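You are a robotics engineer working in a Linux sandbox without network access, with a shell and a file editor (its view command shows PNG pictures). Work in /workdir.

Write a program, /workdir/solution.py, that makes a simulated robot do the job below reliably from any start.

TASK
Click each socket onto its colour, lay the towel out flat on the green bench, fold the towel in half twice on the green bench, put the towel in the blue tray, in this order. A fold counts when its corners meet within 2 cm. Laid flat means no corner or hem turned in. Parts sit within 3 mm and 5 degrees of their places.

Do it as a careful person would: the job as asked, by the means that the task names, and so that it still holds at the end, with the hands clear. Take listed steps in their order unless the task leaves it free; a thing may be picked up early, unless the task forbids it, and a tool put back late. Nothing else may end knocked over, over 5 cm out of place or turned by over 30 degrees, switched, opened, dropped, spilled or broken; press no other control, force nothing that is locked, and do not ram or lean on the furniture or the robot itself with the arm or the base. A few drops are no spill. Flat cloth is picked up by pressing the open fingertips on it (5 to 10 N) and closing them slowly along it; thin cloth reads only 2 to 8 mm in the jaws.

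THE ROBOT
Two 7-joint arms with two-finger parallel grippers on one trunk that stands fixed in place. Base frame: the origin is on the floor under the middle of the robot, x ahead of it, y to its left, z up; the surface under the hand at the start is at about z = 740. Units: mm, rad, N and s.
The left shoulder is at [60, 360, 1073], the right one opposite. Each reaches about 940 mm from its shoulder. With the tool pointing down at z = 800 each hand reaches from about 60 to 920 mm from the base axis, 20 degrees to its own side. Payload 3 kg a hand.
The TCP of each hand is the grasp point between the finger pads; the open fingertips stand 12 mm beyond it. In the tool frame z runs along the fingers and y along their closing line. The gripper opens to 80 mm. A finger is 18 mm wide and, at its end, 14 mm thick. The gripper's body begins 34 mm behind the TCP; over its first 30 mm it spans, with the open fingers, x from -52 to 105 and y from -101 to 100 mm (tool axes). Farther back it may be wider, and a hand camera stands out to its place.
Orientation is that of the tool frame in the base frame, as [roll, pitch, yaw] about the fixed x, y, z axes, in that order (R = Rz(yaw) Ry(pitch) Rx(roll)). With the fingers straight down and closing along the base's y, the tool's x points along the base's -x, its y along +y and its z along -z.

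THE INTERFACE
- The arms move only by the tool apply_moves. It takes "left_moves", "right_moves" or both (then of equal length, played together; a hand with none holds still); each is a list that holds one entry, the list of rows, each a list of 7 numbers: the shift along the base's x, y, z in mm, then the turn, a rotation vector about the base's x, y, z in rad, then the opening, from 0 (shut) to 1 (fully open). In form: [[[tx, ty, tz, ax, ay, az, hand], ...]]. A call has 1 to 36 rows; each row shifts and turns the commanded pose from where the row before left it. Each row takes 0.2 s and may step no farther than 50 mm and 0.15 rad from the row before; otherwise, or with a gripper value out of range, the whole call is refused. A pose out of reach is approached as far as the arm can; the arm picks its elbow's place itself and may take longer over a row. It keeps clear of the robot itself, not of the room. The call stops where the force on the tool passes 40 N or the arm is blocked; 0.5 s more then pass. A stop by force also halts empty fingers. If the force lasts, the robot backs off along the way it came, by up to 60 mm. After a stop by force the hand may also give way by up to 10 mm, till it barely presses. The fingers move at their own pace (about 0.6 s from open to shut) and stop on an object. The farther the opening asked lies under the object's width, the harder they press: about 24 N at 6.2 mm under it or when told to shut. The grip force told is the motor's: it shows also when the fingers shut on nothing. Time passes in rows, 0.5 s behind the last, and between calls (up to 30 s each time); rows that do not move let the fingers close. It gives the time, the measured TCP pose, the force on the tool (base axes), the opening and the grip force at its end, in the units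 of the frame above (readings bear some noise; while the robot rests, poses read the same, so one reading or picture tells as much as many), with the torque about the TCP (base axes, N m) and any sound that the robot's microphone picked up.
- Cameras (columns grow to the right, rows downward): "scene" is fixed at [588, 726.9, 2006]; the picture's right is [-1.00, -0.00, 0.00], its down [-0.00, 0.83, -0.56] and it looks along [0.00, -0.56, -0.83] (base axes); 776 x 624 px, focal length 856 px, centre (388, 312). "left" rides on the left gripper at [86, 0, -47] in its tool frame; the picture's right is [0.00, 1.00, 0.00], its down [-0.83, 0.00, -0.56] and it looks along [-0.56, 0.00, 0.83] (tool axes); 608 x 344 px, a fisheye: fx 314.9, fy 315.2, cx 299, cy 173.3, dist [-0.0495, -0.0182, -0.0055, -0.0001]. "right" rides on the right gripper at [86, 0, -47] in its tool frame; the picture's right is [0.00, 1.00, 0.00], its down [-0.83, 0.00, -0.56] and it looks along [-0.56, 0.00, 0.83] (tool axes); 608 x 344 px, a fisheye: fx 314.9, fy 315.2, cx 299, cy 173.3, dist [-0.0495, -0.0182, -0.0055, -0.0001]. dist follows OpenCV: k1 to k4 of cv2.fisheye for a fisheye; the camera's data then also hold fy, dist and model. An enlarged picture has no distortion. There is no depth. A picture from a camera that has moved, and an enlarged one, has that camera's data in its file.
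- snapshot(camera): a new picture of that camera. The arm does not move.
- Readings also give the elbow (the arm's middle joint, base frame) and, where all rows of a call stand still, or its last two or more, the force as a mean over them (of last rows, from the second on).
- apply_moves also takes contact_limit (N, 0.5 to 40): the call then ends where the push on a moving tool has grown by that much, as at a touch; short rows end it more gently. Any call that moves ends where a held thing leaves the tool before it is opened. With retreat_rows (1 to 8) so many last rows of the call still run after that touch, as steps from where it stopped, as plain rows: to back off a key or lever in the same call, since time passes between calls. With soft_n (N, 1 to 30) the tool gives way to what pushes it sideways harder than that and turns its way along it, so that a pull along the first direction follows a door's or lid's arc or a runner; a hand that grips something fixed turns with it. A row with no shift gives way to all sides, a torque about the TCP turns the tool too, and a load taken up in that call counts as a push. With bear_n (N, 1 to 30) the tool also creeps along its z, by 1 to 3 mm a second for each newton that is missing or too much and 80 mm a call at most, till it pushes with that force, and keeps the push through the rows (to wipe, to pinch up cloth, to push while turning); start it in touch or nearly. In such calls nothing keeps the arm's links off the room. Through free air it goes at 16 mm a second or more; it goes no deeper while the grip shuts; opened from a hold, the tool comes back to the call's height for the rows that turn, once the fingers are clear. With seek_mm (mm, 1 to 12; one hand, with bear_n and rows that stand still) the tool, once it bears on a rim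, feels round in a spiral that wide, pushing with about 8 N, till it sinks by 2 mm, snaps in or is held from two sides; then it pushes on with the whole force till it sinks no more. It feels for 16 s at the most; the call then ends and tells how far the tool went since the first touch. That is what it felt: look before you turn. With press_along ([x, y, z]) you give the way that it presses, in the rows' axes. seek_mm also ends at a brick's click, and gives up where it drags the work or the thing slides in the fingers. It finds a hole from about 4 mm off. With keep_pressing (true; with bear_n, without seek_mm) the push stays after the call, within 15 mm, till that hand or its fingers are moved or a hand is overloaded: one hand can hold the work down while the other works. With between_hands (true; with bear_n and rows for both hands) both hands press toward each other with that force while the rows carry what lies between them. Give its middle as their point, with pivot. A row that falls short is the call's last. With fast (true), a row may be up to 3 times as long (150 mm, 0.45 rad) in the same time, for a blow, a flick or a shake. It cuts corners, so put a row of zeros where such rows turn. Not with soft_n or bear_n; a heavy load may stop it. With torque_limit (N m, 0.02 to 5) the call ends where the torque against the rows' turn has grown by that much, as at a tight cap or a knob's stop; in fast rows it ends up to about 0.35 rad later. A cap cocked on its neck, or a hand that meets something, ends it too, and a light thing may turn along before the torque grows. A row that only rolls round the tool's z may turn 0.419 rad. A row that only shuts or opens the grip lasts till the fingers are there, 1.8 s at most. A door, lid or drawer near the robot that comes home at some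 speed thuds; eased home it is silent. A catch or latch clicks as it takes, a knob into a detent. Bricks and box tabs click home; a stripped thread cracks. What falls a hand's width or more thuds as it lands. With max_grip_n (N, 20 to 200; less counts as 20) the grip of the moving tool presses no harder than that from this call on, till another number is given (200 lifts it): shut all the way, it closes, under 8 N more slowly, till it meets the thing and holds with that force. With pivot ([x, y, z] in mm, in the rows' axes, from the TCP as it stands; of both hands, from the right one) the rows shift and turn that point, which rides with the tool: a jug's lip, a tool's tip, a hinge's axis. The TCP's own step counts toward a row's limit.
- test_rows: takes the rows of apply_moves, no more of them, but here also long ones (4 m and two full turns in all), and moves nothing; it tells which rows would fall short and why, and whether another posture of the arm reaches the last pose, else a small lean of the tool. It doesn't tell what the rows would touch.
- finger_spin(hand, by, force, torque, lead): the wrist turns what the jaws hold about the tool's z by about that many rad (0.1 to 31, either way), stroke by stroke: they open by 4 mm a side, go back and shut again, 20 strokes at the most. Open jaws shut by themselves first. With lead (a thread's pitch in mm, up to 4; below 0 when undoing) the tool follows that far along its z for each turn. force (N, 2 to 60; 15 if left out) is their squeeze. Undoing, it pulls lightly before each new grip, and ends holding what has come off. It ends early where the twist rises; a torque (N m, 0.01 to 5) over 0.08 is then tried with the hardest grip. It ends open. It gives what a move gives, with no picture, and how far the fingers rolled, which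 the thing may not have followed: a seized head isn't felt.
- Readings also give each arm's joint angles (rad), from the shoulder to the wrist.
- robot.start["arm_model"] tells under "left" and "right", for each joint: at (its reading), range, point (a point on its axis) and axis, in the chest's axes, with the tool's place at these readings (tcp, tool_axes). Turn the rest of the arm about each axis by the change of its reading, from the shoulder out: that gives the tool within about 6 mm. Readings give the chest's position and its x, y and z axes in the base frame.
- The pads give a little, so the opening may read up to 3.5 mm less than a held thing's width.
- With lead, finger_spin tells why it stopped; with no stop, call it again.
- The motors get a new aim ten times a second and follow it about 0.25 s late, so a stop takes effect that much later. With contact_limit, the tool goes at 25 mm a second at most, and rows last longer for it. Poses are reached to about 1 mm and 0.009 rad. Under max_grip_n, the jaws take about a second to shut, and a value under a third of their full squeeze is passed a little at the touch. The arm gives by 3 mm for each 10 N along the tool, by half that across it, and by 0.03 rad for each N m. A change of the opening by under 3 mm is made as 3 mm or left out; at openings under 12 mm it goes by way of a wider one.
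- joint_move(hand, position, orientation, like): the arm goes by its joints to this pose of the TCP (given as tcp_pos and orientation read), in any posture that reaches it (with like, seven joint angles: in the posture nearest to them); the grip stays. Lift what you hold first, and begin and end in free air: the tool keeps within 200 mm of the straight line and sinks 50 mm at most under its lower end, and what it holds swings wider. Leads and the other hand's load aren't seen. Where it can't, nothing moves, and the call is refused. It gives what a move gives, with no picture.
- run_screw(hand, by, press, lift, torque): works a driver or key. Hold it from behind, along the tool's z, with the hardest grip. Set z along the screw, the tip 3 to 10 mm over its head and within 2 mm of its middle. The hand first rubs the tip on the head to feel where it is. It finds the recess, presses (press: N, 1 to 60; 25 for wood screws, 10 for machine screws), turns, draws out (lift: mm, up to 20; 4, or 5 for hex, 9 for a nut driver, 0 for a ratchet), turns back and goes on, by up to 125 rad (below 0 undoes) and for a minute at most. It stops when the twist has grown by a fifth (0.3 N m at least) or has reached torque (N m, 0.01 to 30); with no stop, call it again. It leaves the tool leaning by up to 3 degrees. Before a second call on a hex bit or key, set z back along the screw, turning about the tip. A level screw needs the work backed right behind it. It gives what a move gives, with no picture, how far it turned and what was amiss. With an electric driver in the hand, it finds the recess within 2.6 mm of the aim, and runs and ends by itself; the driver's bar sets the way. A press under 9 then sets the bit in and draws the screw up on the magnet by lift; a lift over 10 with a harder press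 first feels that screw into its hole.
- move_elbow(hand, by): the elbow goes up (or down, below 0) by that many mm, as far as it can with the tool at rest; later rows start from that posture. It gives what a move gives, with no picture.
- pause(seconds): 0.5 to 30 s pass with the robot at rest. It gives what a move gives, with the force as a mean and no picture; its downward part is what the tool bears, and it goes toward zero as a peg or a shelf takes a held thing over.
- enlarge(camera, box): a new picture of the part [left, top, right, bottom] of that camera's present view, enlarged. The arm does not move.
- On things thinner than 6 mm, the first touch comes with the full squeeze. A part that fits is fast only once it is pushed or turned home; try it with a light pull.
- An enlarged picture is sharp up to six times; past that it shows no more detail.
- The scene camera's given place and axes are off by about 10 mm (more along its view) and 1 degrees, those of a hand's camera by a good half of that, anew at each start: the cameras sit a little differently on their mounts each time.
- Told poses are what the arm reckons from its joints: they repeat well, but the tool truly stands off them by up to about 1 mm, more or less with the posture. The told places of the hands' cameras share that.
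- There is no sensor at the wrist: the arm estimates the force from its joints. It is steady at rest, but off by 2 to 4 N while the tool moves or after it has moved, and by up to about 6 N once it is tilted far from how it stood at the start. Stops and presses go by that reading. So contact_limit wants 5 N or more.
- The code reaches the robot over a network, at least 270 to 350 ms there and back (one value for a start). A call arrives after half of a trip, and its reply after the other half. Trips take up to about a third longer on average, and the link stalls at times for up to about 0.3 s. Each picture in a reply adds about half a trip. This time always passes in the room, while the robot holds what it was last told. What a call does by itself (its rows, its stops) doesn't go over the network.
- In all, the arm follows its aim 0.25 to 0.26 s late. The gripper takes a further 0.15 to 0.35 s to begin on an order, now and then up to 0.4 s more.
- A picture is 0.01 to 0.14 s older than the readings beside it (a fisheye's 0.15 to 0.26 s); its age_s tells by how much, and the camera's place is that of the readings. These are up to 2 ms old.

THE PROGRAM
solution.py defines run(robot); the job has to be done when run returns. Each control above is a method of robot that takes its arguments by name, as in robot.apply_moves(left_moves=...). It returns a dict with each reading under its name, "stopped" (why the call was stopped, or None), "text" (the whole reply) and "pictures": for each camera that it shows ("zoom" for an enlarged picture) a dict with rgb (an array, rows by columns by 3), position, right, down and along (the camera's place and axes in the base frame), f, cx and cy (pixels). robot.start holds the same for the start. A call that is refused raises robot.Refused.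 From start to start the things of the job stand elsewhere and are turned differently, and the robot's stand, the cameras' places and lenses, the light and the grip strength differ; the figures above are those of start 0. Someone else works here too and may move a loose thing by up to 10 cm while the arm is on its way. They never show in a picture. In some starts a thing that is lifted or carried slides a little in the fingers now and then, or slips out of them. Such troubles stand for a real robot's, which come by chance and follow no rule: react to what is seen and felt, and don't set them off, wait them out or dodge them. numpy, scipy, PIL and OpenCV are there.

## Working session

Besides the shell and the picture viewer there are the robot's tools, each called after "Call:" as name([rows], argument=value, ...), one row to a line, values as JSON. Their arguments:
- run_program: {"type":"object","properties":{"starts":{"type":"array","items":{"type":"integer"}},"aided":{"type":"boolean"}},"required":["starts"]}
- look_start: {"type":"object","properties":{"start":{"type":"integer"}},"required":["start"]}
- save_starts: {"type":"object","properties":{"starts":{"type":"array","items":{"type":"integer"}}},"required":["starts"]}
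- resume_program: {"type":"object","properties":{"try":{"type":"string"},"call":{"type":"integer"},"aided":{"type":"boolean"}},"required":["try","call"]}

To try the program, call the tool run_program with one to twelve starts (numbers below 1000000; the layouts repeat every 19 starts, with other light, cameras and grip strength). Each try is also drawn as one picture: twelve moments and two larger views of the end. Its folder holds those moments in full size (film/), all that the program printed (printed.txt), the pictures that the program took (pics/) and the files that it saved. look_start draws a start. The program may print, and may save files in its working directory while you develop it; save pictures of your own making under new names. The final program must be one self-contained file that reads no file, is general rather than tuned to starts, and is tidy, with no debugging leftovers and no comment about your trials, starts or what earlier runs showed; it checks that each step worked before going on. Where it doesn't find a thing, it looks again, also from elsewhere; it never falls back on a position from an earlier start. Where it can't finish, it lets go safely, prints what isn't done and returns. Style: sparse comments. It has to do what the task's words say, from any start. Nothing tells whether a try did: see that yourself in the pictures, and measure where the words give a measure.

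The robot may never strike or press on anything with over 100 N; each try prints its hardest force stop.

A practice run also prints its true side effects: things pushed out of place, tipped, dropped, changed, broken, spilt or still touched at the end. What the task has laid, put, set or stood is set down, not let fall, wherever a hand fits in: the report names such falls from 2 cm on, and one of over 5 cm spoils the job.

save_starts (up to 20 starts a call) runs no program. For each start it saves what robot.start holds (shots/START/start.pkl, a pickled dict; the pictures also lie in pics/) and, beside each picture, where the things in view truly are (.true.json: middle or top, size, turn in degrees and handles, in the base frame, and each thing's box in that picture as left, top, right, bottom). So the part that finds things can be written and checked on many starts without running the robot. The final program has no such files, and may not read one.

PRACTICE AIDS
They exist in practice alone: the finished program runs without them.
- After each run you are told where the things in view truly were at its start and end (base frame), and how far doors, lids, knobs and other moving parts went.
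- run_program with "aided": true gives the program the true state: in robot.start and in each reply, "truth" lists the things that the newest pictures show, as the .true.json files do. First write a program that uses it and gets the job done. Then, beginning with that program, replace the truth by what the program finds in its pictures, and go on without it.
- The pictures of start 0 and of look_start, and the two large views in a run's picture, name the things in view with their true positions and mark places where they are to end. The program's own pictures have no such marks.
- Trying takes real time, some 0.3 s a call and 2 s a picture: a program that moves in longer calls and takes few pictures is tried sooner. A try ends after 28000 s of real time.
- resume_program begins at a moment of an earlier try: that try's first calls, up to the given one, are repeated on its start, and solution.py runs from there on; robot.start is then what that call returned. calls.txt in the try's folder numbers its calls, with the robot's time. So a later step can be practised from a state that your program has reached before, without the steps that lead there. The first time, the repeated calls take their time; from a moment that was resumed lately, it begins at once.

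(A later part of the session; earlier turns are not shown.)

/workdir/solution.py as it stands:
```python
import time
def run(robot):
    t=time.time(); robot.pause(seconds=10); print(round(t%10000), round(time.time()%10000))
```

```bash
cd /workdir; grep -n SPINE_IN dev/src_050/*.py | head -2 | cut -c1-120; for s in 425 427 422; do echo "== $s"; grep -E "^(bench|tray|STATE|##)" runs/068_start$s/log.txt | sed 's/open [0-9.]* //' | cut -c1-200 | awk 'NR<=24' | grep -v "STATE 0.[0-8]" | tail -14; done; for s in 409 429 433; do echo "== $s"; grep -E "^bench" runs/068_start$s/log.txt;  grep -B4 "TROUBLE a hand did not" runs/068_start$s/log.txt | cut -c1-330 | head -11; done
```

```text
dev/src_050/80_towel_job.py:13:SPINE_IN, SCOOP_N = 13, 8
dev/src_050/80_towel_job.py:475:                       "right": self.on_hem("right", strip, spine, SPINE_IN, 0.06)}
== 425
## spread -1 (([421.4,48.5] 1.00 1:0) ([402.1,-322.1] 1.00 0:2))
STATE 0.99 z [1, 9, 1, 1] d [307, 303, 373, 376, 522, 426] [377.0,377.1,372.2,368.1] [4.1,4.1,4.6,49.7] [2.44,1.5,3.85,0.47] [4.8,1.2,0.7,0.0]
STATE 0.99 z [1, 9, 1, 1] d [307, 303, 373, 376, 522, 426] [377.0,376.2,372.1,367.9] [4.3,3.9,4.5,50.0] [2.29,1.56,3.53,0.52] [4.8,1.6,1.0,0.0]
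STATE 0.99 z [1, 9, 1, 1] d [307, 303, 373, 376, 522, 426] [376.7,376.9,372.3,367.9] [4.4,4.0,4.1,49.3] [2.38,1.7,3.84,0.49] [4.7,1.2,0.6,0.0]
## spread -1 (([433.1,70.4] 1.00 2:0) ([393.2,-298.0] 1.00 3:2))
STATE 1.01 z [1, 1, 1, 5] d [369, 376, 363, 370, 523, 522] [378.7,368.0,369.0,377.8] [5.9,5.2,0.5,7.0] [1.51,3.38,1.23,2.62] [2.2,2.4,7.9,6.0]
## spread -1 (([445.4,39.4] 1.00 1:3) ([431.9,-329.7] 1.00 0:1))
STATE 0.99 z [1, 9, 1, 1] d [313, 290, 373, 371, 520, 418] [375.8,376.3,373.6,371.6] [4.4,2.6,8.2,56.2] [0.9,1.8,4.7,0.7] [2.3,1.7,4.0,0.0]
## spread -1 (([437.6,34.6] 1.00 2:0) ([432.1,-336.9] 1.00 3:2))
STATE 0.92 z [8, 4, 22, 17] d [370, 353, 338, 362, 505, 500] [380.0,337.1,360.6,342.6] [8.0,9.9,7.0,5.8] [5.1,1.4,18.1,2.4] [5.3,5.7,1.6,13.4]
## spread -1 (([444.7,33.1] 1.00 1:0) ([435.8,-334.6] 1.00 0:2))
STATE 0.99 z [1, 20, 8, 1] d [306, 309, 372, 372, 520, 430] [377.3,373.9,371.3,374.5] [4.6,3.2,7.1,53.3] [1.01,1.81,3.64,0.77] [5.8,2.1,4.0,0.0]
STATE 0.99 z [1, 20, 8, 1] d [306, 309, 372, 372, 520, 430] [377.0,373.5,370.7,374.3] [4.2,2.9,6.9,52.8] [1.0,1.61,3.47,0.61] [6.3,3.0,4.3,0.0]
STATE 0.99 z [1, 20, 8, 1] d [306, 309, 372, 372, 520, 430] [376.9,373.7,370.8,374.4] [4.3,3.0,6.9,52.9] [0.98,1.71,3.63,0.62] [6.4,2.8,4.2,0.0]
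== 427
tray [560.0,-519.0] 0.00 0.94
## by one right [489.3,-199.9] 0.87 3:1
## spread -1 (([506.2,-38.6] 0.33 2:97) ([358.7,-350.3] 0.75 3:1))
## spread -1 (([494.9,114.1] 0.24 1:19) ([416.5,-220.8] 0.81 0:2))
STATE 0.99 z [6, 1, 1, 1] d [354, 375, 374, 368, 516, 524] [379.4,379.2,362.2,362.4] [4.4,6.8,4.7,0.5] [1.8,3.1,1.3,14.0] [2.6,2.7,0.9,12.0]
## spread -1 (([380.4,56.9] 1.00 2:2) ([387.7,-314.9] 1.00 3:2))
STATE 1.00 z [1, 1, 1, 7] d [375, 372, 355, 374, 526, 518] [376.4,372.0,362.0,376.1] [4.6,3.4,3.3,4.0] [0.96,2.75,2.14,1.2] [0.7,1.9,8.7,6.5]
## stretch 2 70 361.99
STATE 1.02 z [1, 1, 1, 13] d [372, 374, 369, 374, 530, 523] [373.5,372.5,377.9,374.0] [2.2,1.8,3.2,4.9] [1.45,1.73,1.04,1.61] [1.2,2.5,14.7,4.2]
## fold 1
## fold 2
tray [560.0,-519.0] 0.00 0.94
## tow
## by one left [563.0,20.6] 0.72 1:1
== 422
## spread 1 (([614.3,85.0] 0.38 1:49) ([590.5,-166.6] 0.93 3:1))
## spread -1 (([742.8,159.9] 0.35 1:6) ([486.2,-66.8] 0.87 2:0))
STATE 0.91 z [1, 17, 18, 1] d [311, 355, 356, 375, 503, 484] [338.0,377.7,339.7,365.1] [1.6,3.9,6.7,7.5] [0.6,1.7,1.1,4.8] [22.6,1.1,1.2,18.3]
STATE 0.92 z [1, 17, 18, 1] d [311, 355, 356, 375, 503, 484] [338.2,378.1,340.2,365.8] [1.5,4.3,6.6,8.0] [0.8,1.6,1.3,4.7] [21.2,0.9,1.0,17.5]
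STATE 0.91 z [1, 17, 18, 1] d [311, 355, 356, 375, 503, 484] [338.5,377.5,341.3,364.6] [1.6,4.5,7.4,7.6] [0.7,2.1,1.0,4.7] [21.5,1.4,1.5,19.3]
## spread -1 (([421.7,109.4] 1.00 0:3) ([431.1,-260.4] 1.00 3:1))
STATE 0.99 z [1, 1, 1, 1] d [373, 374, 371, 351, 520, 519] [375.3,378.3,370.7,356.7] [1.4,4.4,6.4,3.2] [1.17,2.86,1.13,1.37] [5.2,0.8,0.7,3.8]
## stretch 3 70 356.66
STATE 1.02 z [1, 1, 1, 1] d [375, 372, 374, 371, 527, 528] [374.4,375.0,371.0,377.6] [1.8,2.5,4.0,5.4] [1.42,1.6,1.49,1.35] [0.22,1.23,1.32,1.58]
## fold 1
## fold 2
tray [586.0,-452.8] 0.00 0.87
## tow
## by one right [470.2,-54.9] 0.75 2:184
== 409
bench 254.00 57.30
  #175 t=417 5  (l [403.9,19.9,846.4] (0 0 0) 0.00 21) (r [610.1,-270.4,846.6] (1 0 0) 0.00 22)  
## sweep right [769.4,-356.0] 28.41
  #176 t=425 33  (l [554.8,-92.3,823.3] (0 0 0) 0.00 21) (r [712.0,-296.2,814.1] (1 0 0) 0.00 22)   | left hand out of reach, approached as far as the arm can: row 33 (row 33: the arm would meet the other arm; short by 13.0 mm and 0.0 rad)
  #177 t=426 1  (l [555.0,-92.8,823.0] (0 0 1) 0.00 21) (r [711.9,-298.4,815.7] (0 1 -1) 0.00 22)   | left hand out of reach, approached as far as the arm can: row 1 (row 1: the arm would meet the other arm; short by 13.0 mm and 0.0 rad)
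TROUBLE a hand did not get through: out of reach
== 429
bench 306.00 58.94
STATE 0.91 open 0.90 z [1, 2, 11, 1] d [293, 336, 324, 353, 470, 455] [384.2,334.0,339.3,374.1] [40.2,7.9,4.1,22.8] [3.6,9.8,4.8,25.3] [0.0,19.6,13.5,16.9]
## spread -1 (([333.5,-160.4] 1.00 2:4) ([465.8,-454.0] 1.00 3:7))
  #143 t=349 15  (l [373.4,-198.6,820.4] (0 -1 0) 41.80 0) (r [450.8,-390.9,815.0] (0 -1 -1) 42.10 0)   | left hand out of reach, approached as far as the arm can: row 15 (row 15: the arm would meet the other arm; short by 18.0 mm and 0.0 rad)
  #144 t=350 1  (l [373.2,-198.9,820.6] (0 -1 0) 41.80 0) (r [450.8,-390.7,815.1] (1 -1 -1) 42.10 0)   | left hand out of reach, approached as far as the arm can: row 1 (row 1: the arm would meet the other arm; short by 18.0 mm and 0.0 rad)
TROUBLE a hand did not get through: out of reach
--
STATE 0.91 open 0.90 z [1, 2, 11, 1] d [293, 336, 324, 353, 470, 455] [384.3,334.7,339.2,374.3] [40.5,8.5,4.4,22.4] [3.4,10.0,4.8,25.1] [0.0,19.2,12.9,16.8]
## spread -1 (([333.6,-160.4] 1.00 2:4) ([466.0,-454.1] 1.00 3:8))
  #153 t=367 15  (l [374.4,-202.4,819.2] (0 2 0) 41.80 0) (r [451.3,-391.2,815.2] (0 -1 -1) 42.10 0)   | left hand out of reach, approached as far as the arm can: row 15 (row 15: the arm would meet the other arm; short by 14.0 mm and 0.0 rad)
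  #154 t=368 1  (l [374.5,-202.1,819.4] (0 2 -1) 41.80 0) (r [451.2,-390.7,815.4] (0 -1 -2) 42.10 0)   | left hand out of reach, approached as far as the arm can: row 1 (row 1: the arm would meet the other arm; short by 14.0 mm and 0.0 rad)
TROUBLE a hand did not get through: out of reach
== 433
bench 304.00 130.58
  #204 v063_views_round right
STATE 0.99 open 0.97 z [1, 6, 12, 1] d [374, 365, 330, 371, 520, 498] [374.2,373.0,362.7,372.0] [4.7,6.1,24.5,2.6] [3.6,5.9,3.7,1.4] [5.9,0.6,25.1,9.7]
## sweep right [725.1,-318.5] 24.49
  #205 t=501 29  (l [519.7,-76.8,825.7] (-1 0 1) 0.00 28) (r [673.7,-263.7,814.1] (0 0 -2) 0.00 29)   | left hand out of reach, approached as far as the arm can: row 29 (row 29: the arm would meet the other arm; short by 26.0 mm and 0.0 rad)
TROUBLE a hand did not get through: out of reach
--
  #295 v087_views_round right
STATE 1.00 open 1.00 z [1, 4, 9, 1] d [371, 370, 354, 376, 522, 519] [372.8,372.2,370.5,374.7] [3.3,3.5,12.0,4.3] [1.3,1.2,4.3,1.8] [3.9,0.3,6.6,6.8]
## sweep right [728.4,-324.1] 12.04
  #296 t=718 29  (l [526.9,-74.7,825.2] (-1 1 0) 0.00 29) (r [697.4,-287.6,814.9] (1 0 -1) 0.00 29)   | left hand out of reach, approached as far as the arm can: row 29 (row 29: the arm would meet the other arm; short by 26.0 mm and 0.0 rad) | stops so far: 2, the hardest at 40 N
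TROUBLE a hand did not get through: out of reach
```

```bash
cd /workdir; wc -l src/* dev/*.py | tail -60; cat dev/build.sh; cat dev/xt.py; cat dev/x27.py
```

```text
     4 dev/ed.py
    20 dev/f2.py
    23 dev/hang.py
    22 dev/hang2.py
    44 dev/hooks.py
    11 dev/k1.py
    35 dev/layouts.py
    16 dev/lays.py
    51 dev/ld.py
     8 dev/mix.py
     6 dev/mkst.py
    40 dev/mock.py
    11 dev/mont.py
   176 dev/old_80.py
     4 dev/pics.py
    29 dev/pk.py
    27 dev/pk2.py
    25 dev/q.py
    23 dev/q2.py
    10 dev/red.py
     8 dev/show.py
  2137 dev/solution_prev.py
    28 dev/state.py
    16 dev/stub.py
    10 dev/sv.py
    32 dev/t.py
    12 dev/tab.py
    54 dev/x1.py
    24 dev/x10.py
    11 dev/x11.py
    23 dev/x12.py
    15 dev/x13.py
    29 dev/x14.py
    14 dev/x15.py
    12 dev/x16.py
   112 dev/x17.py
     4 dev/x18.py
     6 dev/x2.py
     8 dev/x20.py
    39 dev/x21.py
    34 dev/x22.py
    17 dev/x23.py
    21 dev/x24.py
    32 dev/x25.py
    87 dev/x26.py
    17 dev/x27.py
    88 dev/x28.py
     2 dev/x3.py
    28 dev/x4.py
    18 dev/x5.py
    31 dev/x6.py
     7 dev/x7.py
    25 dev/x8.py
     9 dev/x9.py
    85 dev/x_core.py
    13 dev/xc.py
   177 dev/xp.py
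     9 dev/xr.py
    15 dev/xt.py
  6172 total
#!/bin/bash
# build.sh [experiment.py] -> development build with hooks;  build.sh final -> clean file
cd /workdir
if [ "$1" = final ]; then cat src/[0-9]*.py | grep -v '^ *note(' > solution.py; else cat src/[0-9]*.py $1 dev/hooks.py > solution.py; fi
python3 -c "import ast;ast.parse(open('solution.py').read())" && wc -l solution.py
def towel_truth(job):
    t=[t for t in (job.arms.robot.truth or []) if t['name']=='towel']
    return t[0] if t else None
def truth(job,towel=None):
    t=towel_truth(job)
    if not t: return ''
    C=np.array(t['own_corners']); D=np.linalg.norm(C[:,None]-C,axis=2)
    return 'open %.2f z %s d %s'%(t['lies_open'],(C[:,2]-740).astype(int).tolist(),[int(D[i,j]) for i,j in ((0,1),(1,2),(2,3),(3,0),(0,2),(1,3))])
def label(job,tip):
    t=towel_truth(job)
    if not t: return ''
    d=np.linalg.norm(np.array(t['own_corners'])[:,:2]-tip.xy,axis=1); return '%d:%d'%(d.argmin(),d.min())
STYLES=((15,15,1.571,40),(13,13,-0.785,44))
def STYLE(job,towel):
    return STYLES[int(job.variant%2)] if towel.share>0.45 else STYLES[1]
HARD_CAP=1000; CAP=820
class TimeUp(Exception): pass
_spread=TowelJob.spread
def _spread2(self,*a):
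    if self.arms.now['clock']>CAP: raise TimeUp
    return _spread(self,*a)
TowelJob.spread=_spread2
def run(robot):
    global ARCH_TRIES,SPINE_PINCH
    k=int(round(robot.start['left_tcp_pos'][0]*10))
    ARCH_TRIES,SPINE_PINCH=((6,2),(2,5))[k&1],(56,70)[k>>1&1]; note('VARIANT',ARCH_TRIES,SPINE_PINCH)
    arms=Arms(robot); sj=SocketJob(arms); sj.calibrate()
    job=TowelJob(arms,sj.rail,sj.board)
    try: job.run()
    except Trouble as e: note('FAILED',e)
    except TimeUp: note('TIME UP'); return
    arms.look('scene',at(job.tray.place.middle,BENCH),250); note('END',truth(job))
```

```bash
cd /workdir; cat src/80_towel_job.py
```

```text
# ---------------------------------------------------------------- spreading and folding the towel

TOUCH = BENCH + 14
HOVER = BENCH + 75
HANG = BENCH + 385
FOLD_HANG = BENCH + 205
HELD, HELD_DOUBLE, HELD_FOURFOLD = (0.8, 20), (3.3, 9), (6, 11.5)
PINCH, WIDE_PINCH, SPINE_PINCH, SCOOP = 42, 52, 56, 78
ARCH_TRIES = (6, 2)
INSET, TENT = 15, 64
ROUNDS, ATTEMPTS = 30, 8
FIRST_LAY, SECOND_LAY = way(np.radians(235)), way(np.radians(-50))


def arc_course(centre, lay):
    """Points and headings along which a hanging fold is laid down round a centre."""
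    start = centre - 121 * lay
    return [(at(start, FOLD_HANG), heading(lay))] + [
        (at(start + 196 * lay * np.sin(t) ** 1.18, TOUCH + 13 + 157 * max(np.cos(t), 0) ** 1.18), heading(lay))
        for t in np.linspace(0, np.pi / 2, 11)]


def edge_course(start, lay):
    """The same for a fold that is first drawn in over the bench's edge, which keeps its ends from turning under."""
    low, turn = BENCH + 140, heading(lay)
    bend = [start + [115, 0] + 126 * np.array([np.sin(abs(a)), np.sign(a) * (1 - np.cos(a))]) for a in np.linspace(0, turn, 6)]
    return ([(at(start, FOLD_HANG), 0), (at(start, low), 0)]
            + [(at(xy, low - 15 * t), t * turn) for xy, t in zip(bend, np.linspace(0, 1, 6))]
            + [(at(bend[-1] + 150 * lay, TOUCH + 13), turn)])


def lay_path(end, ahead, height=HANG):
    """The way along which the hanging towel is drawn down, so that its hem trails and it has no slack."""
    knee = at(end - 315 * ahead, height - 50)
    return [at(end - 425 * ahead, height), *np.linspace(knee, at(end, TOUCH + 13), 6)]


def ease(station):
    return {hand: eased(hand, *pose) for hand, pose in station.items()}


class TowelJob:
    """A station is a dict of (position, axes) for the hands at work."""

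    def __init__(self, arms, rail, board):
        self.arms, self.tray = arms, Tray(arms)
        self.left_out = [rail.outline(10), board.outline(10)]
        self.left_limit = np.r_[rail.outline(), board.outline()][:, 1].min()
        sockets = [Socket(c, rail.seat(c), rail.up).hull(2) for c in range(8)]
        self.fixtures = np.concatenate(sockets + [np.linspace(rail.hull()[:4], rail.hull()[4:], 40).reshape(-1, 3),
                                                  board.rim(BOARD)])
        self.near_edge = 315.0
        self.slack = 0.0
        self.tried = []
        self.chance = np.random.default_rng(0)

    @property
    def middle(self):
        return np.array([max(self.near_edge + 212, 540), self.left_limit - 262])

    def run(self):
        self.make_room()
        for attempt in range(ATTEMPTS):
            self.slack = max(attempt - 2, 0)
            try:
                return self.put_in_tray(self.fold_again(self.fold_once(self.lay_flat(afresh=attempt > 0))))
            except Trouble as trouble:
                note("TROUBLE", trouble)
                self.let_go()
                if attempt == ATTEMPTS - 1:
                    raise

    # -- looking

    def make_room(self):
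        """Measures the bench, and slides the tray aside and square to it."""
        views = self.views_round(self.middle, 480)
        grid = Grid([100, self.left_limit - 480], [700, self.left_limit - 30], 2.0)
        maps = [view.flatten(grid, BENCH) for view in views]
        top = np.all([(np.maximum(bench_likeness(rgb), cloth_evidence(rgb)) > 0.4) | (free < 0.9) for rgb, free in maps], axis=0)
        self.near_edge = grid.xy[np.cumsum(top.mean(1) - 0.35).argmin(), 0, 0] + 2
        self.left_out.append(Rectangle((self.near_edge - 495, 0), 0, (500, 1500)).outline())
        note("bench", self.near_edge, self.left_limit)
        self.clear_tray((520, self.left_limit - 520))

    def clear_tray(self, xy):
        self.arms.park("left")
        self.tray.find(xy)
        place = self.tray.place
        shift = np.array([self.middle[0] + 20, min(self.left_limit - 645, place.middle[1])]) - place.middle
        if abs(shift[0]) > 60 or shift[1] < -15 or abs(place.angle) > 0.15:
            self.tray.slide(shift, -place.angle)

    def views_round(self, middle, radius):
        arms, views = self.arms, []
        for far in HANDS:
            goals = {}
            for hand in HANDS:
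                p, axes = arms.viewpoint(hand, at(middle, BENCH), -SIDE[hand] * (2.36 if hand == far else 0.9), 0, 500)
                goals[hand] = [(at(arms.tcp(hand), max(arms.tcp(hand)[2], BENCH + 120)),), (p, axes, 80)]
            arms.move(goals)
            views += [arms.look(hand, at(middle, BENCH), radius) for hand in HANDS]
        for hand in HANDS:
            arms.straighten(hand)
        return views

    def survey(self):
        for shift, radius in (((0, 0), 350), ((0, -150), 520), ((60, 150), 520)):
            views = self.views_round(self.middle + shift, radius)
            if self.tray.has_strayed(views, Grid(self.middle - 240, self.middle + 240, 4.0)):
                note("STRAYED")
                self.clear_tray(self.tray.place.middle)
                views = self.views_round(self.middle + shift, radius)
            towel = Towel(views, self.middle + shift, self.left_out)
            note("STATE", towel.share, truth(self, towel), *([towel.lengths, towel.gaps, towel.astray, towel.curls] if towel.share > 0.05 else []))
            if towel.share > 0.1:
                return towel
        raise Trouble("the towel was not found")

    # -- planning

    def possible(self, *stations, opening=50):
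        """Whether the arms can take these stations, clear of each other and of the things about."""
        obstacles = np.r_[self.fixtures, self.tray.place.rim(RIM)] + 8 * UP
        for station in stations:
            for hand, (p, axes) in station.items():
                if (not in_reach(hand, p, axes) or wrist_angle(hand, p, lean_and_yaw(hand, p, axes)[3])[1] > 2.6
                        or p[2] < HOVER and min(clearance(p + 8 * UP, axes, o, obstacles) for o in (0, opening / 2, opening)) < 7):
                    return False
            if len(station) == 2 and arms_apart(station) < (25 if station["left"][0][2] < HOVER else 15):
                return False
        return True

    def pressing(self, hand, xy, yaw, opening, pitch=0.0):
        """A pose with both fingertips on the cloth, leaning about their line if the arm needs it; or None."""
        poses = ((at(xy, TOUCH + 9 * abs(pitch + lean)), tool(yaw, pitch + lean)) for lean in (0, 0.12, -0.12, 0.25, -0.25))
        return next((pose for pose in poses if self.possible({hand: pose}, opening=opening)), None)

    def within_bounds(self, corners, overhang=0.0):
        rim = np.linspace(corners, np.roll(corners, 1, 0), 12).reshape(-1, 2)
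        return (corners[:, 0].min() > self.near_edge + 5 - overhang and corners[:, 1].max() < self.left_limit - 8
                and self.tray.place.outside(rim).min() > 5)

    # -- handling cloth

    def follow(self, *stations, step=45.0, **options):
        return self.arms.move({hand: [station[hand] for station in stations] for hand in stations[0]}, step, **options)

    def holding(self, widths=HELD):
        return [hand for hand in HANDS if self.arms.opening[hand] < 1 and widths[0] < self.arms.width(hand) < widths[1]]

    def carry(self, *stations, step=25.0):
        for _ in range(3):
            stopped = self.follow(*map(ease, stations), step=step)
            if len(self.holding()) < len(stations[0]):
                raise Trouble("the towel slipped out of the fingers")
            misses = [max(norm(self.arms.tcp(hand) - p) for hand, (p, _) in station.items()) for station in stations]
            if stopped or misses[-1] < 25:
                break
            stations = stations[int(np.argmin(misses)):]
        if stopped or misses[-1] >= 25:
            raise Trouble("a hand did not get through with the towel")

    def hover(self, station, opening):
        """Brings the hands over a station, each from its own side; a hand that is not needed keeps away."""
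        arms, goals = self.arms, {}
        for hand in HANDS:
            here, side = arms.tcp(hand), SIDE[hand]
            p, axes = station.get(hand, (at((400, 560 * side), 0), tool()))
            wide = at((p[0], side * max(side * p[1], side * self.middle[1] + 200)), BENCH + (150 if hand in station else 330))
            if len(station) == 1 and hand in station and norm(here[:2] - p[:2]) < 400 and here[2] < BENCH + 200:
                wide = at((here + p) / 2, HOVER + 30)
            goals[hand] = [(at(here, max(here[2], HOVER + 30)),), (*eased(hand, wide, axes), opening),
                           eased(hand, at(p, HOVER) if hand in station else wide, axes)]
        arms.travel(goals)

    def touch(self, station, opening):
        self.arms.travel({hand: [(p + 12 * UP, axes, opening)] for hand, (p, axes) in station.items()}, step=25)
        self.arms.move({hand: (p + UP,) for hand, (p, _) in station.items()}, step=5, contact_limit=9)

    def withdraw(self, hands):
        arms = self.arms
        apart = np.array([0, 50.0, 0]) * (len(hands) == 2)
        high = {hand: at(arms.tcp(hand), max(arms.tcp(hand)[2], HOVER + 15)) for hand in hands}
        arms.move({hand: [eased(hand, q, arms.pose(hand)[1]) for q in (p, p + SIDE[hand] * apart + 20 * UP)]
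                   for hand, p in high.items()}, step=30)

    def pinch(self, station, opening, tries=3, widths=HELD):
        """Closes fingertips that touch the cloth; a hand that gets no proper pleat tries wider."""
        arms = self.arms
        for more in range(tries):
            wide = min(opening + 8 * more, 80)
            if more:
                for hand in set(station) & set(self.holding()):
                    arms.grip([hand], np.arange(12, opening - 8, 8))
                arms.move({hand: [(at(p, TOUCH + 20),), (None, None, wide), ()] for hand, (p, _) in station.items()})
                self.touch(station, wide)
            arms.grip(station, [wide, *np.arange(wide, 0, -8), 0, 0, 0], bear_n=7 + more)
            self.tighten(station)
            note("pinched", [arms.width(hand) for hand in station])
            station = {hand: pose for hand, pose in station.items() if hand not in self.holding(widths)}
            if not station:
                return
        raise Trouble("the fingers missed the towel")

    def tighten(self, hands):
        """Fingers that close slowly on cloth may stop before they press; those are shut anew."""
        for openings, limit in (([0] * 4, 60), ([13, 0, 0], 200)):
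            slack = [hand for hand in hands if self.arms.now[hand + "_grip_force"] < 12]
            if slack:
                self.arms.grip(slack, openings, max_grip_n=limit)

    def release(self, hands, ahead, stroke=False):
        """Opens the fingers and takes them up, out of the pleat's way; or first strokes a hem that lies back on top."""
        self.arms.grip(hands, [30])
        poses = {hand: self.arms.pose(hand) for hand in hands}
        shifts = [at(40 * ahead, -6)] if stroke else [at(12 * ahead, 12), at(25 * ahead, 45)]
        self.follow(*(ease({hand: (p + shift, axes) for hand, (p, axes) in poses.items()}) for shift in shifts), step=12)
        self.withdraw(hands)

    def let_go(self):
        """Gets the hands empty and clear after a mishap, laying down what they hold."""
        arms, hands = self.arms, self.holding()
        if len(hands) == 1 and arms.tcp(hands[0])[2] > HOVER:
            try:
                return self.lay_by_one(hands[0])
            except Trouble:
                hands = self.holding()
        if hands:
            inward = max(self.middle[0] - min(arms.tcp(hand)[0] for hand in hands), 0)
            arms.move({hand: [(arms.tcp(hand) + [inward, 0, 30],), (at(arms.tcp(hand) + [inward, 0, 0], HOVER),)] for hand in hands})
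            arms.move({hand: (at(arms.tcp(hand), TOUCH + 10),) for hand in hands}, step=5, contact_limit=9)
        arms.grip(HANDS, [40])
        self.withdraw(HANDS)

    # -- laying it flat

    def lay_flat(self, afresh=False):
        sweeps, stretches, shares, curl_allowed = 0, 0, [0.0] * 2 * afresh, 14.0
        for _ in range(ROUNDS):
            towel = self.survey()
            shares.append(towel.share)
            placed = self.within_bounds(towel.corners) and np.abs(towel.middle - self.middle).max() < 45 and not afresh
            open_out = placed and towel.is_oblong(0, TOWEL - 15, TOWEL - 15, 30, 70) and towel.astray.max() < 12
            flaps = np.flatnonzero(towel.gaps > (14 if sweeps else 11))
            short = np.flatnonzero(towel.lengths < TOWEL - (11 if stretches else 8))
            afresh = False
            if open_out and not len(flaps) and not len(short):
                # The far right corner ends at the bottom, where the other layers hold it down.
                if (np.roll(towel.curls, -towel.facing([-1, 0])) - [0, 0, 7, 0]).max() < curl_allowed:
                    return towel
                curl_allowed += 3
            try:
                if open_out and len(flaps) and sweeps < 2:
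                    sweeps += 1
                    for k in flaps:
                        self.sweep(towel, k)
                elif open_out and len(short) and not len(flaps) and stretches < 2:
                    stretches += 1
                    for k in short:
                        self.stretch(towel, k)
                elif towel.outline[:, 0].min() < self.near_edge + 12:
                    self.drag(towel, np.array([80.0, 0]))
                else:
                    tangled = len(shares) > 2 and max(shares[-3:]) < 0.6
                    sweeps, stretches, shares = 0, 0, [] if tangled else shares
                    self.spread(towel, tangled)
            except Trouble as trouble:
                note("TROUBLE", trouble)
                self.let_go()
        raise Trouble("the towel would not lie flat")

    def abreast(self, x, z, span, axes):
        return {hand: (np.array([x, self.middle[1] + SIDE[hand] * span / 2, z]), axes[hand]) for hand in HANDS}

    def hem_grasps(self, hand, tip, run):
        """Poses that scoop up the hem beside a tip, each with the way out; a pinch would crease a corner for good."""
        xy, out = tip.beside(run)
        poses = (self.pressing(hand, xy - INSET * out, heading(out) + turn, PINCH + 8) for turn in (np.pi / 2, -np.pi / 2))
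        return [(*pose, out) for pose in poses if pose]

    def plan_spread(self, towel, tips, beside):
        """How to take two tips, one to a hand: the stations from the pinch till it hangs, and the way along x that its top faces away from."""
        line = tips["left"].xy - tips["right"].xy
        lay = 1 if (towel.middle - tips["right"].xy) @ across(line) > 0 else -1
        plans = []
        for grasps in product(*(self.hem_grasps(hand, tip, -lay * SIDE[hand] * beside) for hand, tip in tips.items())):
            middle, half = (grasps[0][0] + grasps[1][0]) / 2, (grasps[0][0] - grasps[1][0]) / 2
            swing, shrink = wrap(np.pi / 2 - heading(half)), max(norm(half) - 12, 105) / norm(half) - 1
< truncated lines 292-325 >
...)
            if plan:
                note("## spread", plan[1], [(t.xy, t.crisp, label(self, t)) for t in pair])
                self.tried += [(towel.share, tip.xy) for tip in pair]
                return self.lay_by_two(*plan)
        for tip in sorted(tips, key=worth.get, reverse=True):
            for hand, run in product(sorted(HANDS, key=lambda h: -SIDE[h] * tip.xy[1]), (42, -42)):
                for p, axes, _ in self.hem_grasps(hand, tip, run):
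                    note("## by one", hand, tip.xy, tip.crisp, label(self, tip))
                    self.tried.append((towel.share, tip.xy))
                    self.hover({hand: (p, axes)}, PINCH)
                    self.touch({hand: (p, axes)}, PINCH)
                    self.pinch({hand: (p, axes)}, PINCH)
                    return self.lay_by_one(hand)
        self.drag(towel, self.middle - towel.middle)

    def lay_by_two(self, stations, lay):
        """Lifts the towel by two places, pulls it taut and draws it onto the bench.

        If it seems to hang by one hem, it is drawn in over the bench's edge, which keeps the other from turning under.
        """
        arms = self.arms
        self.hover(stations[0], PINCH)
        self.touch(stations[0], PINCH)
        self.pinch(stations[0], PINCH, tries=2)
        self.carry({hand: (p + 30 * UP, axes) for hand, (p, axes) in stations[0].items()}, *stations[1:], step=40)
        axes = {hand: pose[1] for hand, pose in stations[-1].items()}
        taut = self.follow(self.abreast(self.middle[0], HANG, 400, axes), step=4, contact_limit=5)
        span = norm(arms.tcp("left") - arms.tcp("right")) - (12 if taut else 0)
        note("taut", span, [arms.width(hand) for hand in HANDS])
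        ahead = np.array([1.0 if span < 335 else lay, 0])
        if span < 335:
            start, end = self.near_edge - 32, self.middle[0] + 170
            path = [(start, HANG), *np.linspace((start, HANG - 100), (end, TOUCH + 13), 7)]
        else:
            path = [p[::2] for p in lay_path(self.middle + 165 * ahead, ahead)]
        self.carry(*(self.abreast(x, z, span, axes) for x, z in path))
        self.release(HANDS, ahead, stroke=ahead[0] != lay)

    def lay_by_one(self, hand):
        arms = self.arms
        arms.park(other_hand(hand))
        for ahead in map(way, SIDE[hand] * np.radians([127, 145, 165, 20])):
            down = [{hand: (p, tool())} for p in lay_path(self.middle + 235 * ahead, ahead, HANG + 70)]
            if self.possible(*map(ease, down)):
                break
        here, axes = arms.pose(hand)
        self.carry({hand: (at(here, max(here[2], BENCH + 300)), tool(lean_and_yaw(hand, here, axes)[3]))}, *down, step=35)
        self.release([hand], ahead)

    def drag(self, towel, shift):
        """Presses on the towel, well forward on the line that its rear end is to follow, and slides it."""
        ahead = unit(shift)
        rear = towel.outline[towel.outline @ ahead < (towel.outline @ ahead).min() + 10].mean(0)
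        spots = towel.grid.xy[cv2.erode(np.uint8(towel.mask), disc(14)) > 0][::97]
        for xy in spots[np.argsort(2 * np.abs((spots - rear) @ across(ahead)) - np.minimum((spots - rear) @ ahead, 300))]:
            for hand, turn in product(sorted(HANDS, key=lambda h: -SIDE[h] * xy[1]), (0, np.pi)):
                end = self.pressing(hand, xy + shift, heading(shift) + turn, 30)
                station = end and {hand: (at(xy, end[0][2]), end[1])}
                if end and self.possible(station, opening=30):
                    note("## drag", hand, xy, shift)
                    self.hover(station, 30)
                    self.touch(station, 30)
                    return self.rub({hand: shift})
        raise Trouble("the towel is out of reach")

    def rub(self, shifts):
        """Presses the touching fingertips on the cloth and shifts them along the bench."""
        count = int(max(map(norm, shifts.values())) / 10) + 3
        self.arms.play({hand: [[*share * shift, 0, 0, 0, 0, self.arms.opening[hand] / 80] for share in [0, 0] + [1 / count] * count]
                        for hand, shift in shifts.items()}, bear_n=5)
        self.withdraw(shifts)

    def stretch(self, towel, k):
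        """Presses near both ends of a side and draws them apart, which pulls out a ridge."""
        ends = towel.corners[[k, (k + 1) % 4]]
        outs = unit(ends - ends[::-1])
        pull = (TOWEL + 2 - towel.lengths[k]) / 2 + 5
        for inside, order, *turns in product((70, 120, 170, 220), ((0, 1), (1, 0)), (np.pi, 0), (np.pi, 0)):
            station = {hand: self.pressing(hand, ends[n] - inside * towel.normals[k] - 20 * outs[n], heading(outs[n]) + turn, 50)
                       for hand, n, turn in zip(HANDS, order, turns)}
            if None not in station.values() and station["left"][0][1] > station["right"][0][1] - 60 and arms_apart(station) > 45:
                note("## stretch", k, inside, towel.lengths[k])
                self.hover(station, 50)
                self.touch(station, 50)
                return self.rub({hand: pull * outs[n] for hand, n in zip(HANDS, order)})

    def sweep(self, towel, k):
        """Strokes a corner outward with one hand while the other holds the towel down."""
        arms, corner = self.arms, towel.corners[k]
        out = unit(towel.normals[k] + towel.normals[k - 1])
        for hand, turn, aside in product(sorted(HANDS, key=lambda h: -SIDE[h] * out[1]), (0, np.pi), (0, 1, 2)):
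            other = other_hand(hand)
            start, end = (self.pressing(hand, corner - inside * out, heading(out) + turn, 10) for inside in (2 * towel.gaps[k] + 25, 8))
            spot = towel.middle - 40 * out + [0, 60 * aside * SIDE[other]]
            anchor = self.pressing(other, spot, 0, 10)
            if start and end and anchor and self.possible({hand: (start[0], end[1]), other: anchor}, {hand: end, other: anchor}, opening=10):
                break
        else:
            return
        note("## sweep", hand, corner, towel.gaps[k])
        station = {hand: (at(start[0], end[0][2]), end[1]), other: anchor}
        self.hover(station, 0)
        self.touch(station, 0)
        arms.grip([other], [0] * 3, bear_n=10, keep_pressing=True)
        arms.grip([hand], [0] * 2, bear_n=3)
        z = arms.tcp(hand)[2] + 2
        arms.move({hand: [(at(arms.tcp(hand), z),), (at(end[0], z),)]}, step=6)
        arms.grip([hand], [0] * 6, bear_n=8)
        self.withdraw(HANDS)

    # -- folding

    def fold_stations(self, station, facing, course):
        """The stations that lift the cloth by its middle line, so that the halves hang together, and take it along a course.

        The half that looks toward facing comes to lie beneath, with the fold ahead.
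        """
        if None in station.values():
            raise Trouble("the towel lies out of reach")
        middle = sum(p for p, _ in station.values())[:2] / 2
        course = [(p, wrap(angle - heading(facing))) for p, angle in course]
        swing = [(at(middle + t * (course[0][0][:2] - middle), FOLD_HANG), t * course[0][1]) for t in np.linspace(0, 1, 8)]
        stations = [{hand: (point + rot(turn * UP) @ at(p[:2] - middle + 2 * unit(p[:2] - middle), 0), rot(turn * UP) @ axes)
                     for hand, (p, axes) in station.items()} for point, turn in swing + course[1:]]
        if not self.possible(station, *map(ease, stations[::2] + stations[-1:])):
            raise Trouble("the towel lies where it cannot be folded")
        return stations

    def reach_unmoved(self, towel, station, opening):
        """Brings the hands over a station; tells whether the towel still lies there as it did."""
        self.hover(station, opening)
        if all(towel.still_at(self.arms.look(hand, at(p, CLOTH), 60), p[:2]) for hand, (p, _) in station.items()):
            return True
        note("MOVED")
        self.withdraw(station)
        return False

    def on_hem(self, hand, towel, side, inside, lean=0.0):
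        """A pose that pinches a pleat square to a side, at its middle."""
        out = towel.normals[side % 4]
        return self.pressing(hand, towel.on_side(side) - inside * out, heading(-out), 60, -lean)

    def fold_once(self, towel):
        for _ in range(3):
            near = towel.facing([-1, 0])
            station = {hand: self.on_hem(hand, towel, near - SIDE[hand], 11) for hand in HANDS}
            centre = np.array([max(self.near_edge + 222, 490), self.left_limit - 240])
            stations = self.fold_stations(station, towel.normals[near], arc_course(centre, FIRST_LAY))
            note("## fold 1")
            if self.reach_unmoved(towel, station, WIDE_PINCH):
                self.touch(station, WIDE_PINCH)
                self.pinch(station, WIDE_PINCH)
                self.carry(*stations[:8])
                self.carry(*stations[8:], step=20)
                self.release(HANDS, FIRST_LAY)
                strip = self.survey()
                if not strip.is_oblong(strip.facing(FIRST_LAY), TOWEL + 1, TOWEL / 2, 13, 13):
                    raise Trouble("the first fold is not neat")
                return strip
            towel = self.survey()
        raise Trouble("the towel does not lie still")

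    def take_both_layers(self, station, out):
        """Lifts the strip's spine till both open hems arch up together, then closes on the arch clear of the bench."""
        arms, spine, hem = self.arms, {"right": station["right"]}, station["left"][0]
        self.touch(spine, SPINE_PINCH)
        self.pinch(spine, SPINE_PINCH, widths=HELD_DOUBLE)
        p, axes = station["right"]
        self.carry({"right": (p + at(11 * out, TENT), rot(at(-0.05 * across(out), 0)) @ axes)}, step=15)
        for above in ARCH_TRIES:
            arms.go("left", (at(hem, BENCH + 55), None, 76), (hem + 20 * UP,), (hem + above * UP,), step=15)
            note(arms.look("left", hem, 50).name)
            arms.grip(["left"], [*np.arange(76, 0, -8), 0, 0, 0])
            self.tighten(["left"])
            note("arch", arms.width("left"), arms.width("right"), above, arms.look("left", hem, 50).name)
            if "left" in self.holding(HELD_DOUBLE):
                return
            arms.grip(["left"], [40, 76])
        raise Trouble("the fingers missed the lower layer")

    def fold_again(self, strip):
        for _ in range(3):
            spine = strip.facing(FIRST_LAY)
            station = {"left": self.on_hem("left", strip, spine + 2, 14, 0.2), "right": self.on_hem("right", strip, spine, 9, 0.06)}
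            course = edge_course(np.array([self.near_edge - 38, self.middle[1] + 137]), SECOND_LAY)
            stations = self.fold_stations(station, strip.normals[(spine + 1) % 4], course)
            note("## fold 2")
            if self.reach_unmoved(strip, station, WIDE_PINCH):
                self.take_both_layers(station, strip.normals[(spine + 2) % 4])
                self.carry(*stations[:9])
                note("hangs", [self.arms.width(hand) for hand in HANDS], self.arms.look("scene", at(course[1][0], 800), 200).name, truth(self))
                self.carry(*stations[9:], step=20)
                self.release(HANDS, SECOND_LAY)
                return self.survey()
            strip = self.survey()
        raise Trouble("the towel does not lie still")

    # -- into the tray

    def scoop(self, station, out):
        """Takes hold of the fold: the inner finger stays put and pins the layers while the outer one sweeps them up to it."""
        arms = self.arms
        self.touch(station, SCOOP)
        gaps = np.r_[[SCOOP] * 3, np.arange(SCOOP - 4, 8, -4), [0] * 4]
        creep = np.r_[0, 0, -np.diff(np.maximum(gaps, 6))[:-1]] / 2
        arms.play({"right": [[*-c * out, 0, 0, 0, 0, gap / 80] for c, gap in zip(creep, gaps)]}, bear_n=9)
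        self.tighten(station)
        note("spine", arms.width("right"))
        if self.holding(HELD_FOURFOLD):
            arms.go("right", (arms.tcp("right") + 8 * UP,), step=8)
            note("lifted", arms.width("right"))
        if self.holding(HELD_FOURFOLD):
            return True
        arms.grip(station, [12, 30])
        self.withdraw(station)
        return False

    def put_in_tray(self, packet):
        arms, tray = self.arms, self.tray
        for beyond, aside in ((5, 0), (10, 9), (1, -9), (14, 0)):
            if not self.is_neat(packet):
                raise Trouble("the second fold is not neat")
            arms.park("left")
            tray.find(tray.place.middle)
            k = packet.facing(SECOND_LAY)
            out = packet.normals[k]
            axes = rot(at(0.04 * across(out), 0)) @ tool(heading(out) + np.pi / 2)
            station = {"right": (at(packet.on_side(k) - (SCOOP / 2 - beyond) * out + aside * across(out), TOUCH), axes)}
            note("## tow")
            if self.reach_unmoved(packet, station, SCOOP) and self.scoop(station, out):
                self.tow(out)
                return self.check_in_tray()
            packet = self.survey()
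        raise Trouble("the folded towel could not be taken")

    def tow(self, out):
        """Tows the folded towel by its fold over the tray's rim, so that it stays flat."""
        arms, place = self.arms, self.tray.place
        into = min(np.r_[place.axes.T, -place.axes.T], key=lambda axis: axis[1])
        p = arms.tcp("right")
        tail, stations = p[:2] - 90 * out, []
        for q in [p + at(40 * out, 7)] + [at(place.middle + along * into, TOUCH + height)
                                          for along, height in ((-250, 25), (-175, 66), (-80, 66), (10, 42), (40, 14))]:
            for r in np.linspace(p, q, int(norm(q - p) / 20) + 2)[1:]:
                tail = r[:2] + 90 * unit(tail - r[:2])
                stations.append({"right": (r, tool(heading(r[:2] - tail) + np.pi / 2))})
            p = q
        self.carry(*stations)
        arms.grip(["right"], [30])
        arms.rise("right", BENCH + 120)

    def is_neat(self, packet, slack=0.0):
        """Whether the corners meet: a layer that falls short makes another stick out, and a skewed one blunts a corner."""
        slack += self.slack
        return packet.share > 0.2 and packet.is_oblong(0, TOWEL / 2 - 2, TOWEL / 2 - 2, 15 + slack, 12 + slack)

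    def check_in_tray(self):
        place = self.tray.place
        packet = Towel([self.tray.overlook(place.middle, yaw, -0.2, 240) for yaw in (0.3, 2.4)], place.middle, z=CLOTH + 5, reach=180)
        note("IN TRAY", packet.share, truth(self, packet), *([packet.lengths, packet.gaps, packet.astray, place.outside(packet.outline).max()] if packet.share > 0.05 else []))
        if not self.is_neat(packet, 0) or place.outside(packet.outline).max() > 0:
            raise Trouble("the towel does not lie neatly in the tray")

    def return_tray(self):
        if self.tray.place:
            self.arms.park("left")
            self.tray.find(self.tray.place.middle)
            self.tray.slide(-self.tray.moved, -self.tray.turned)
```

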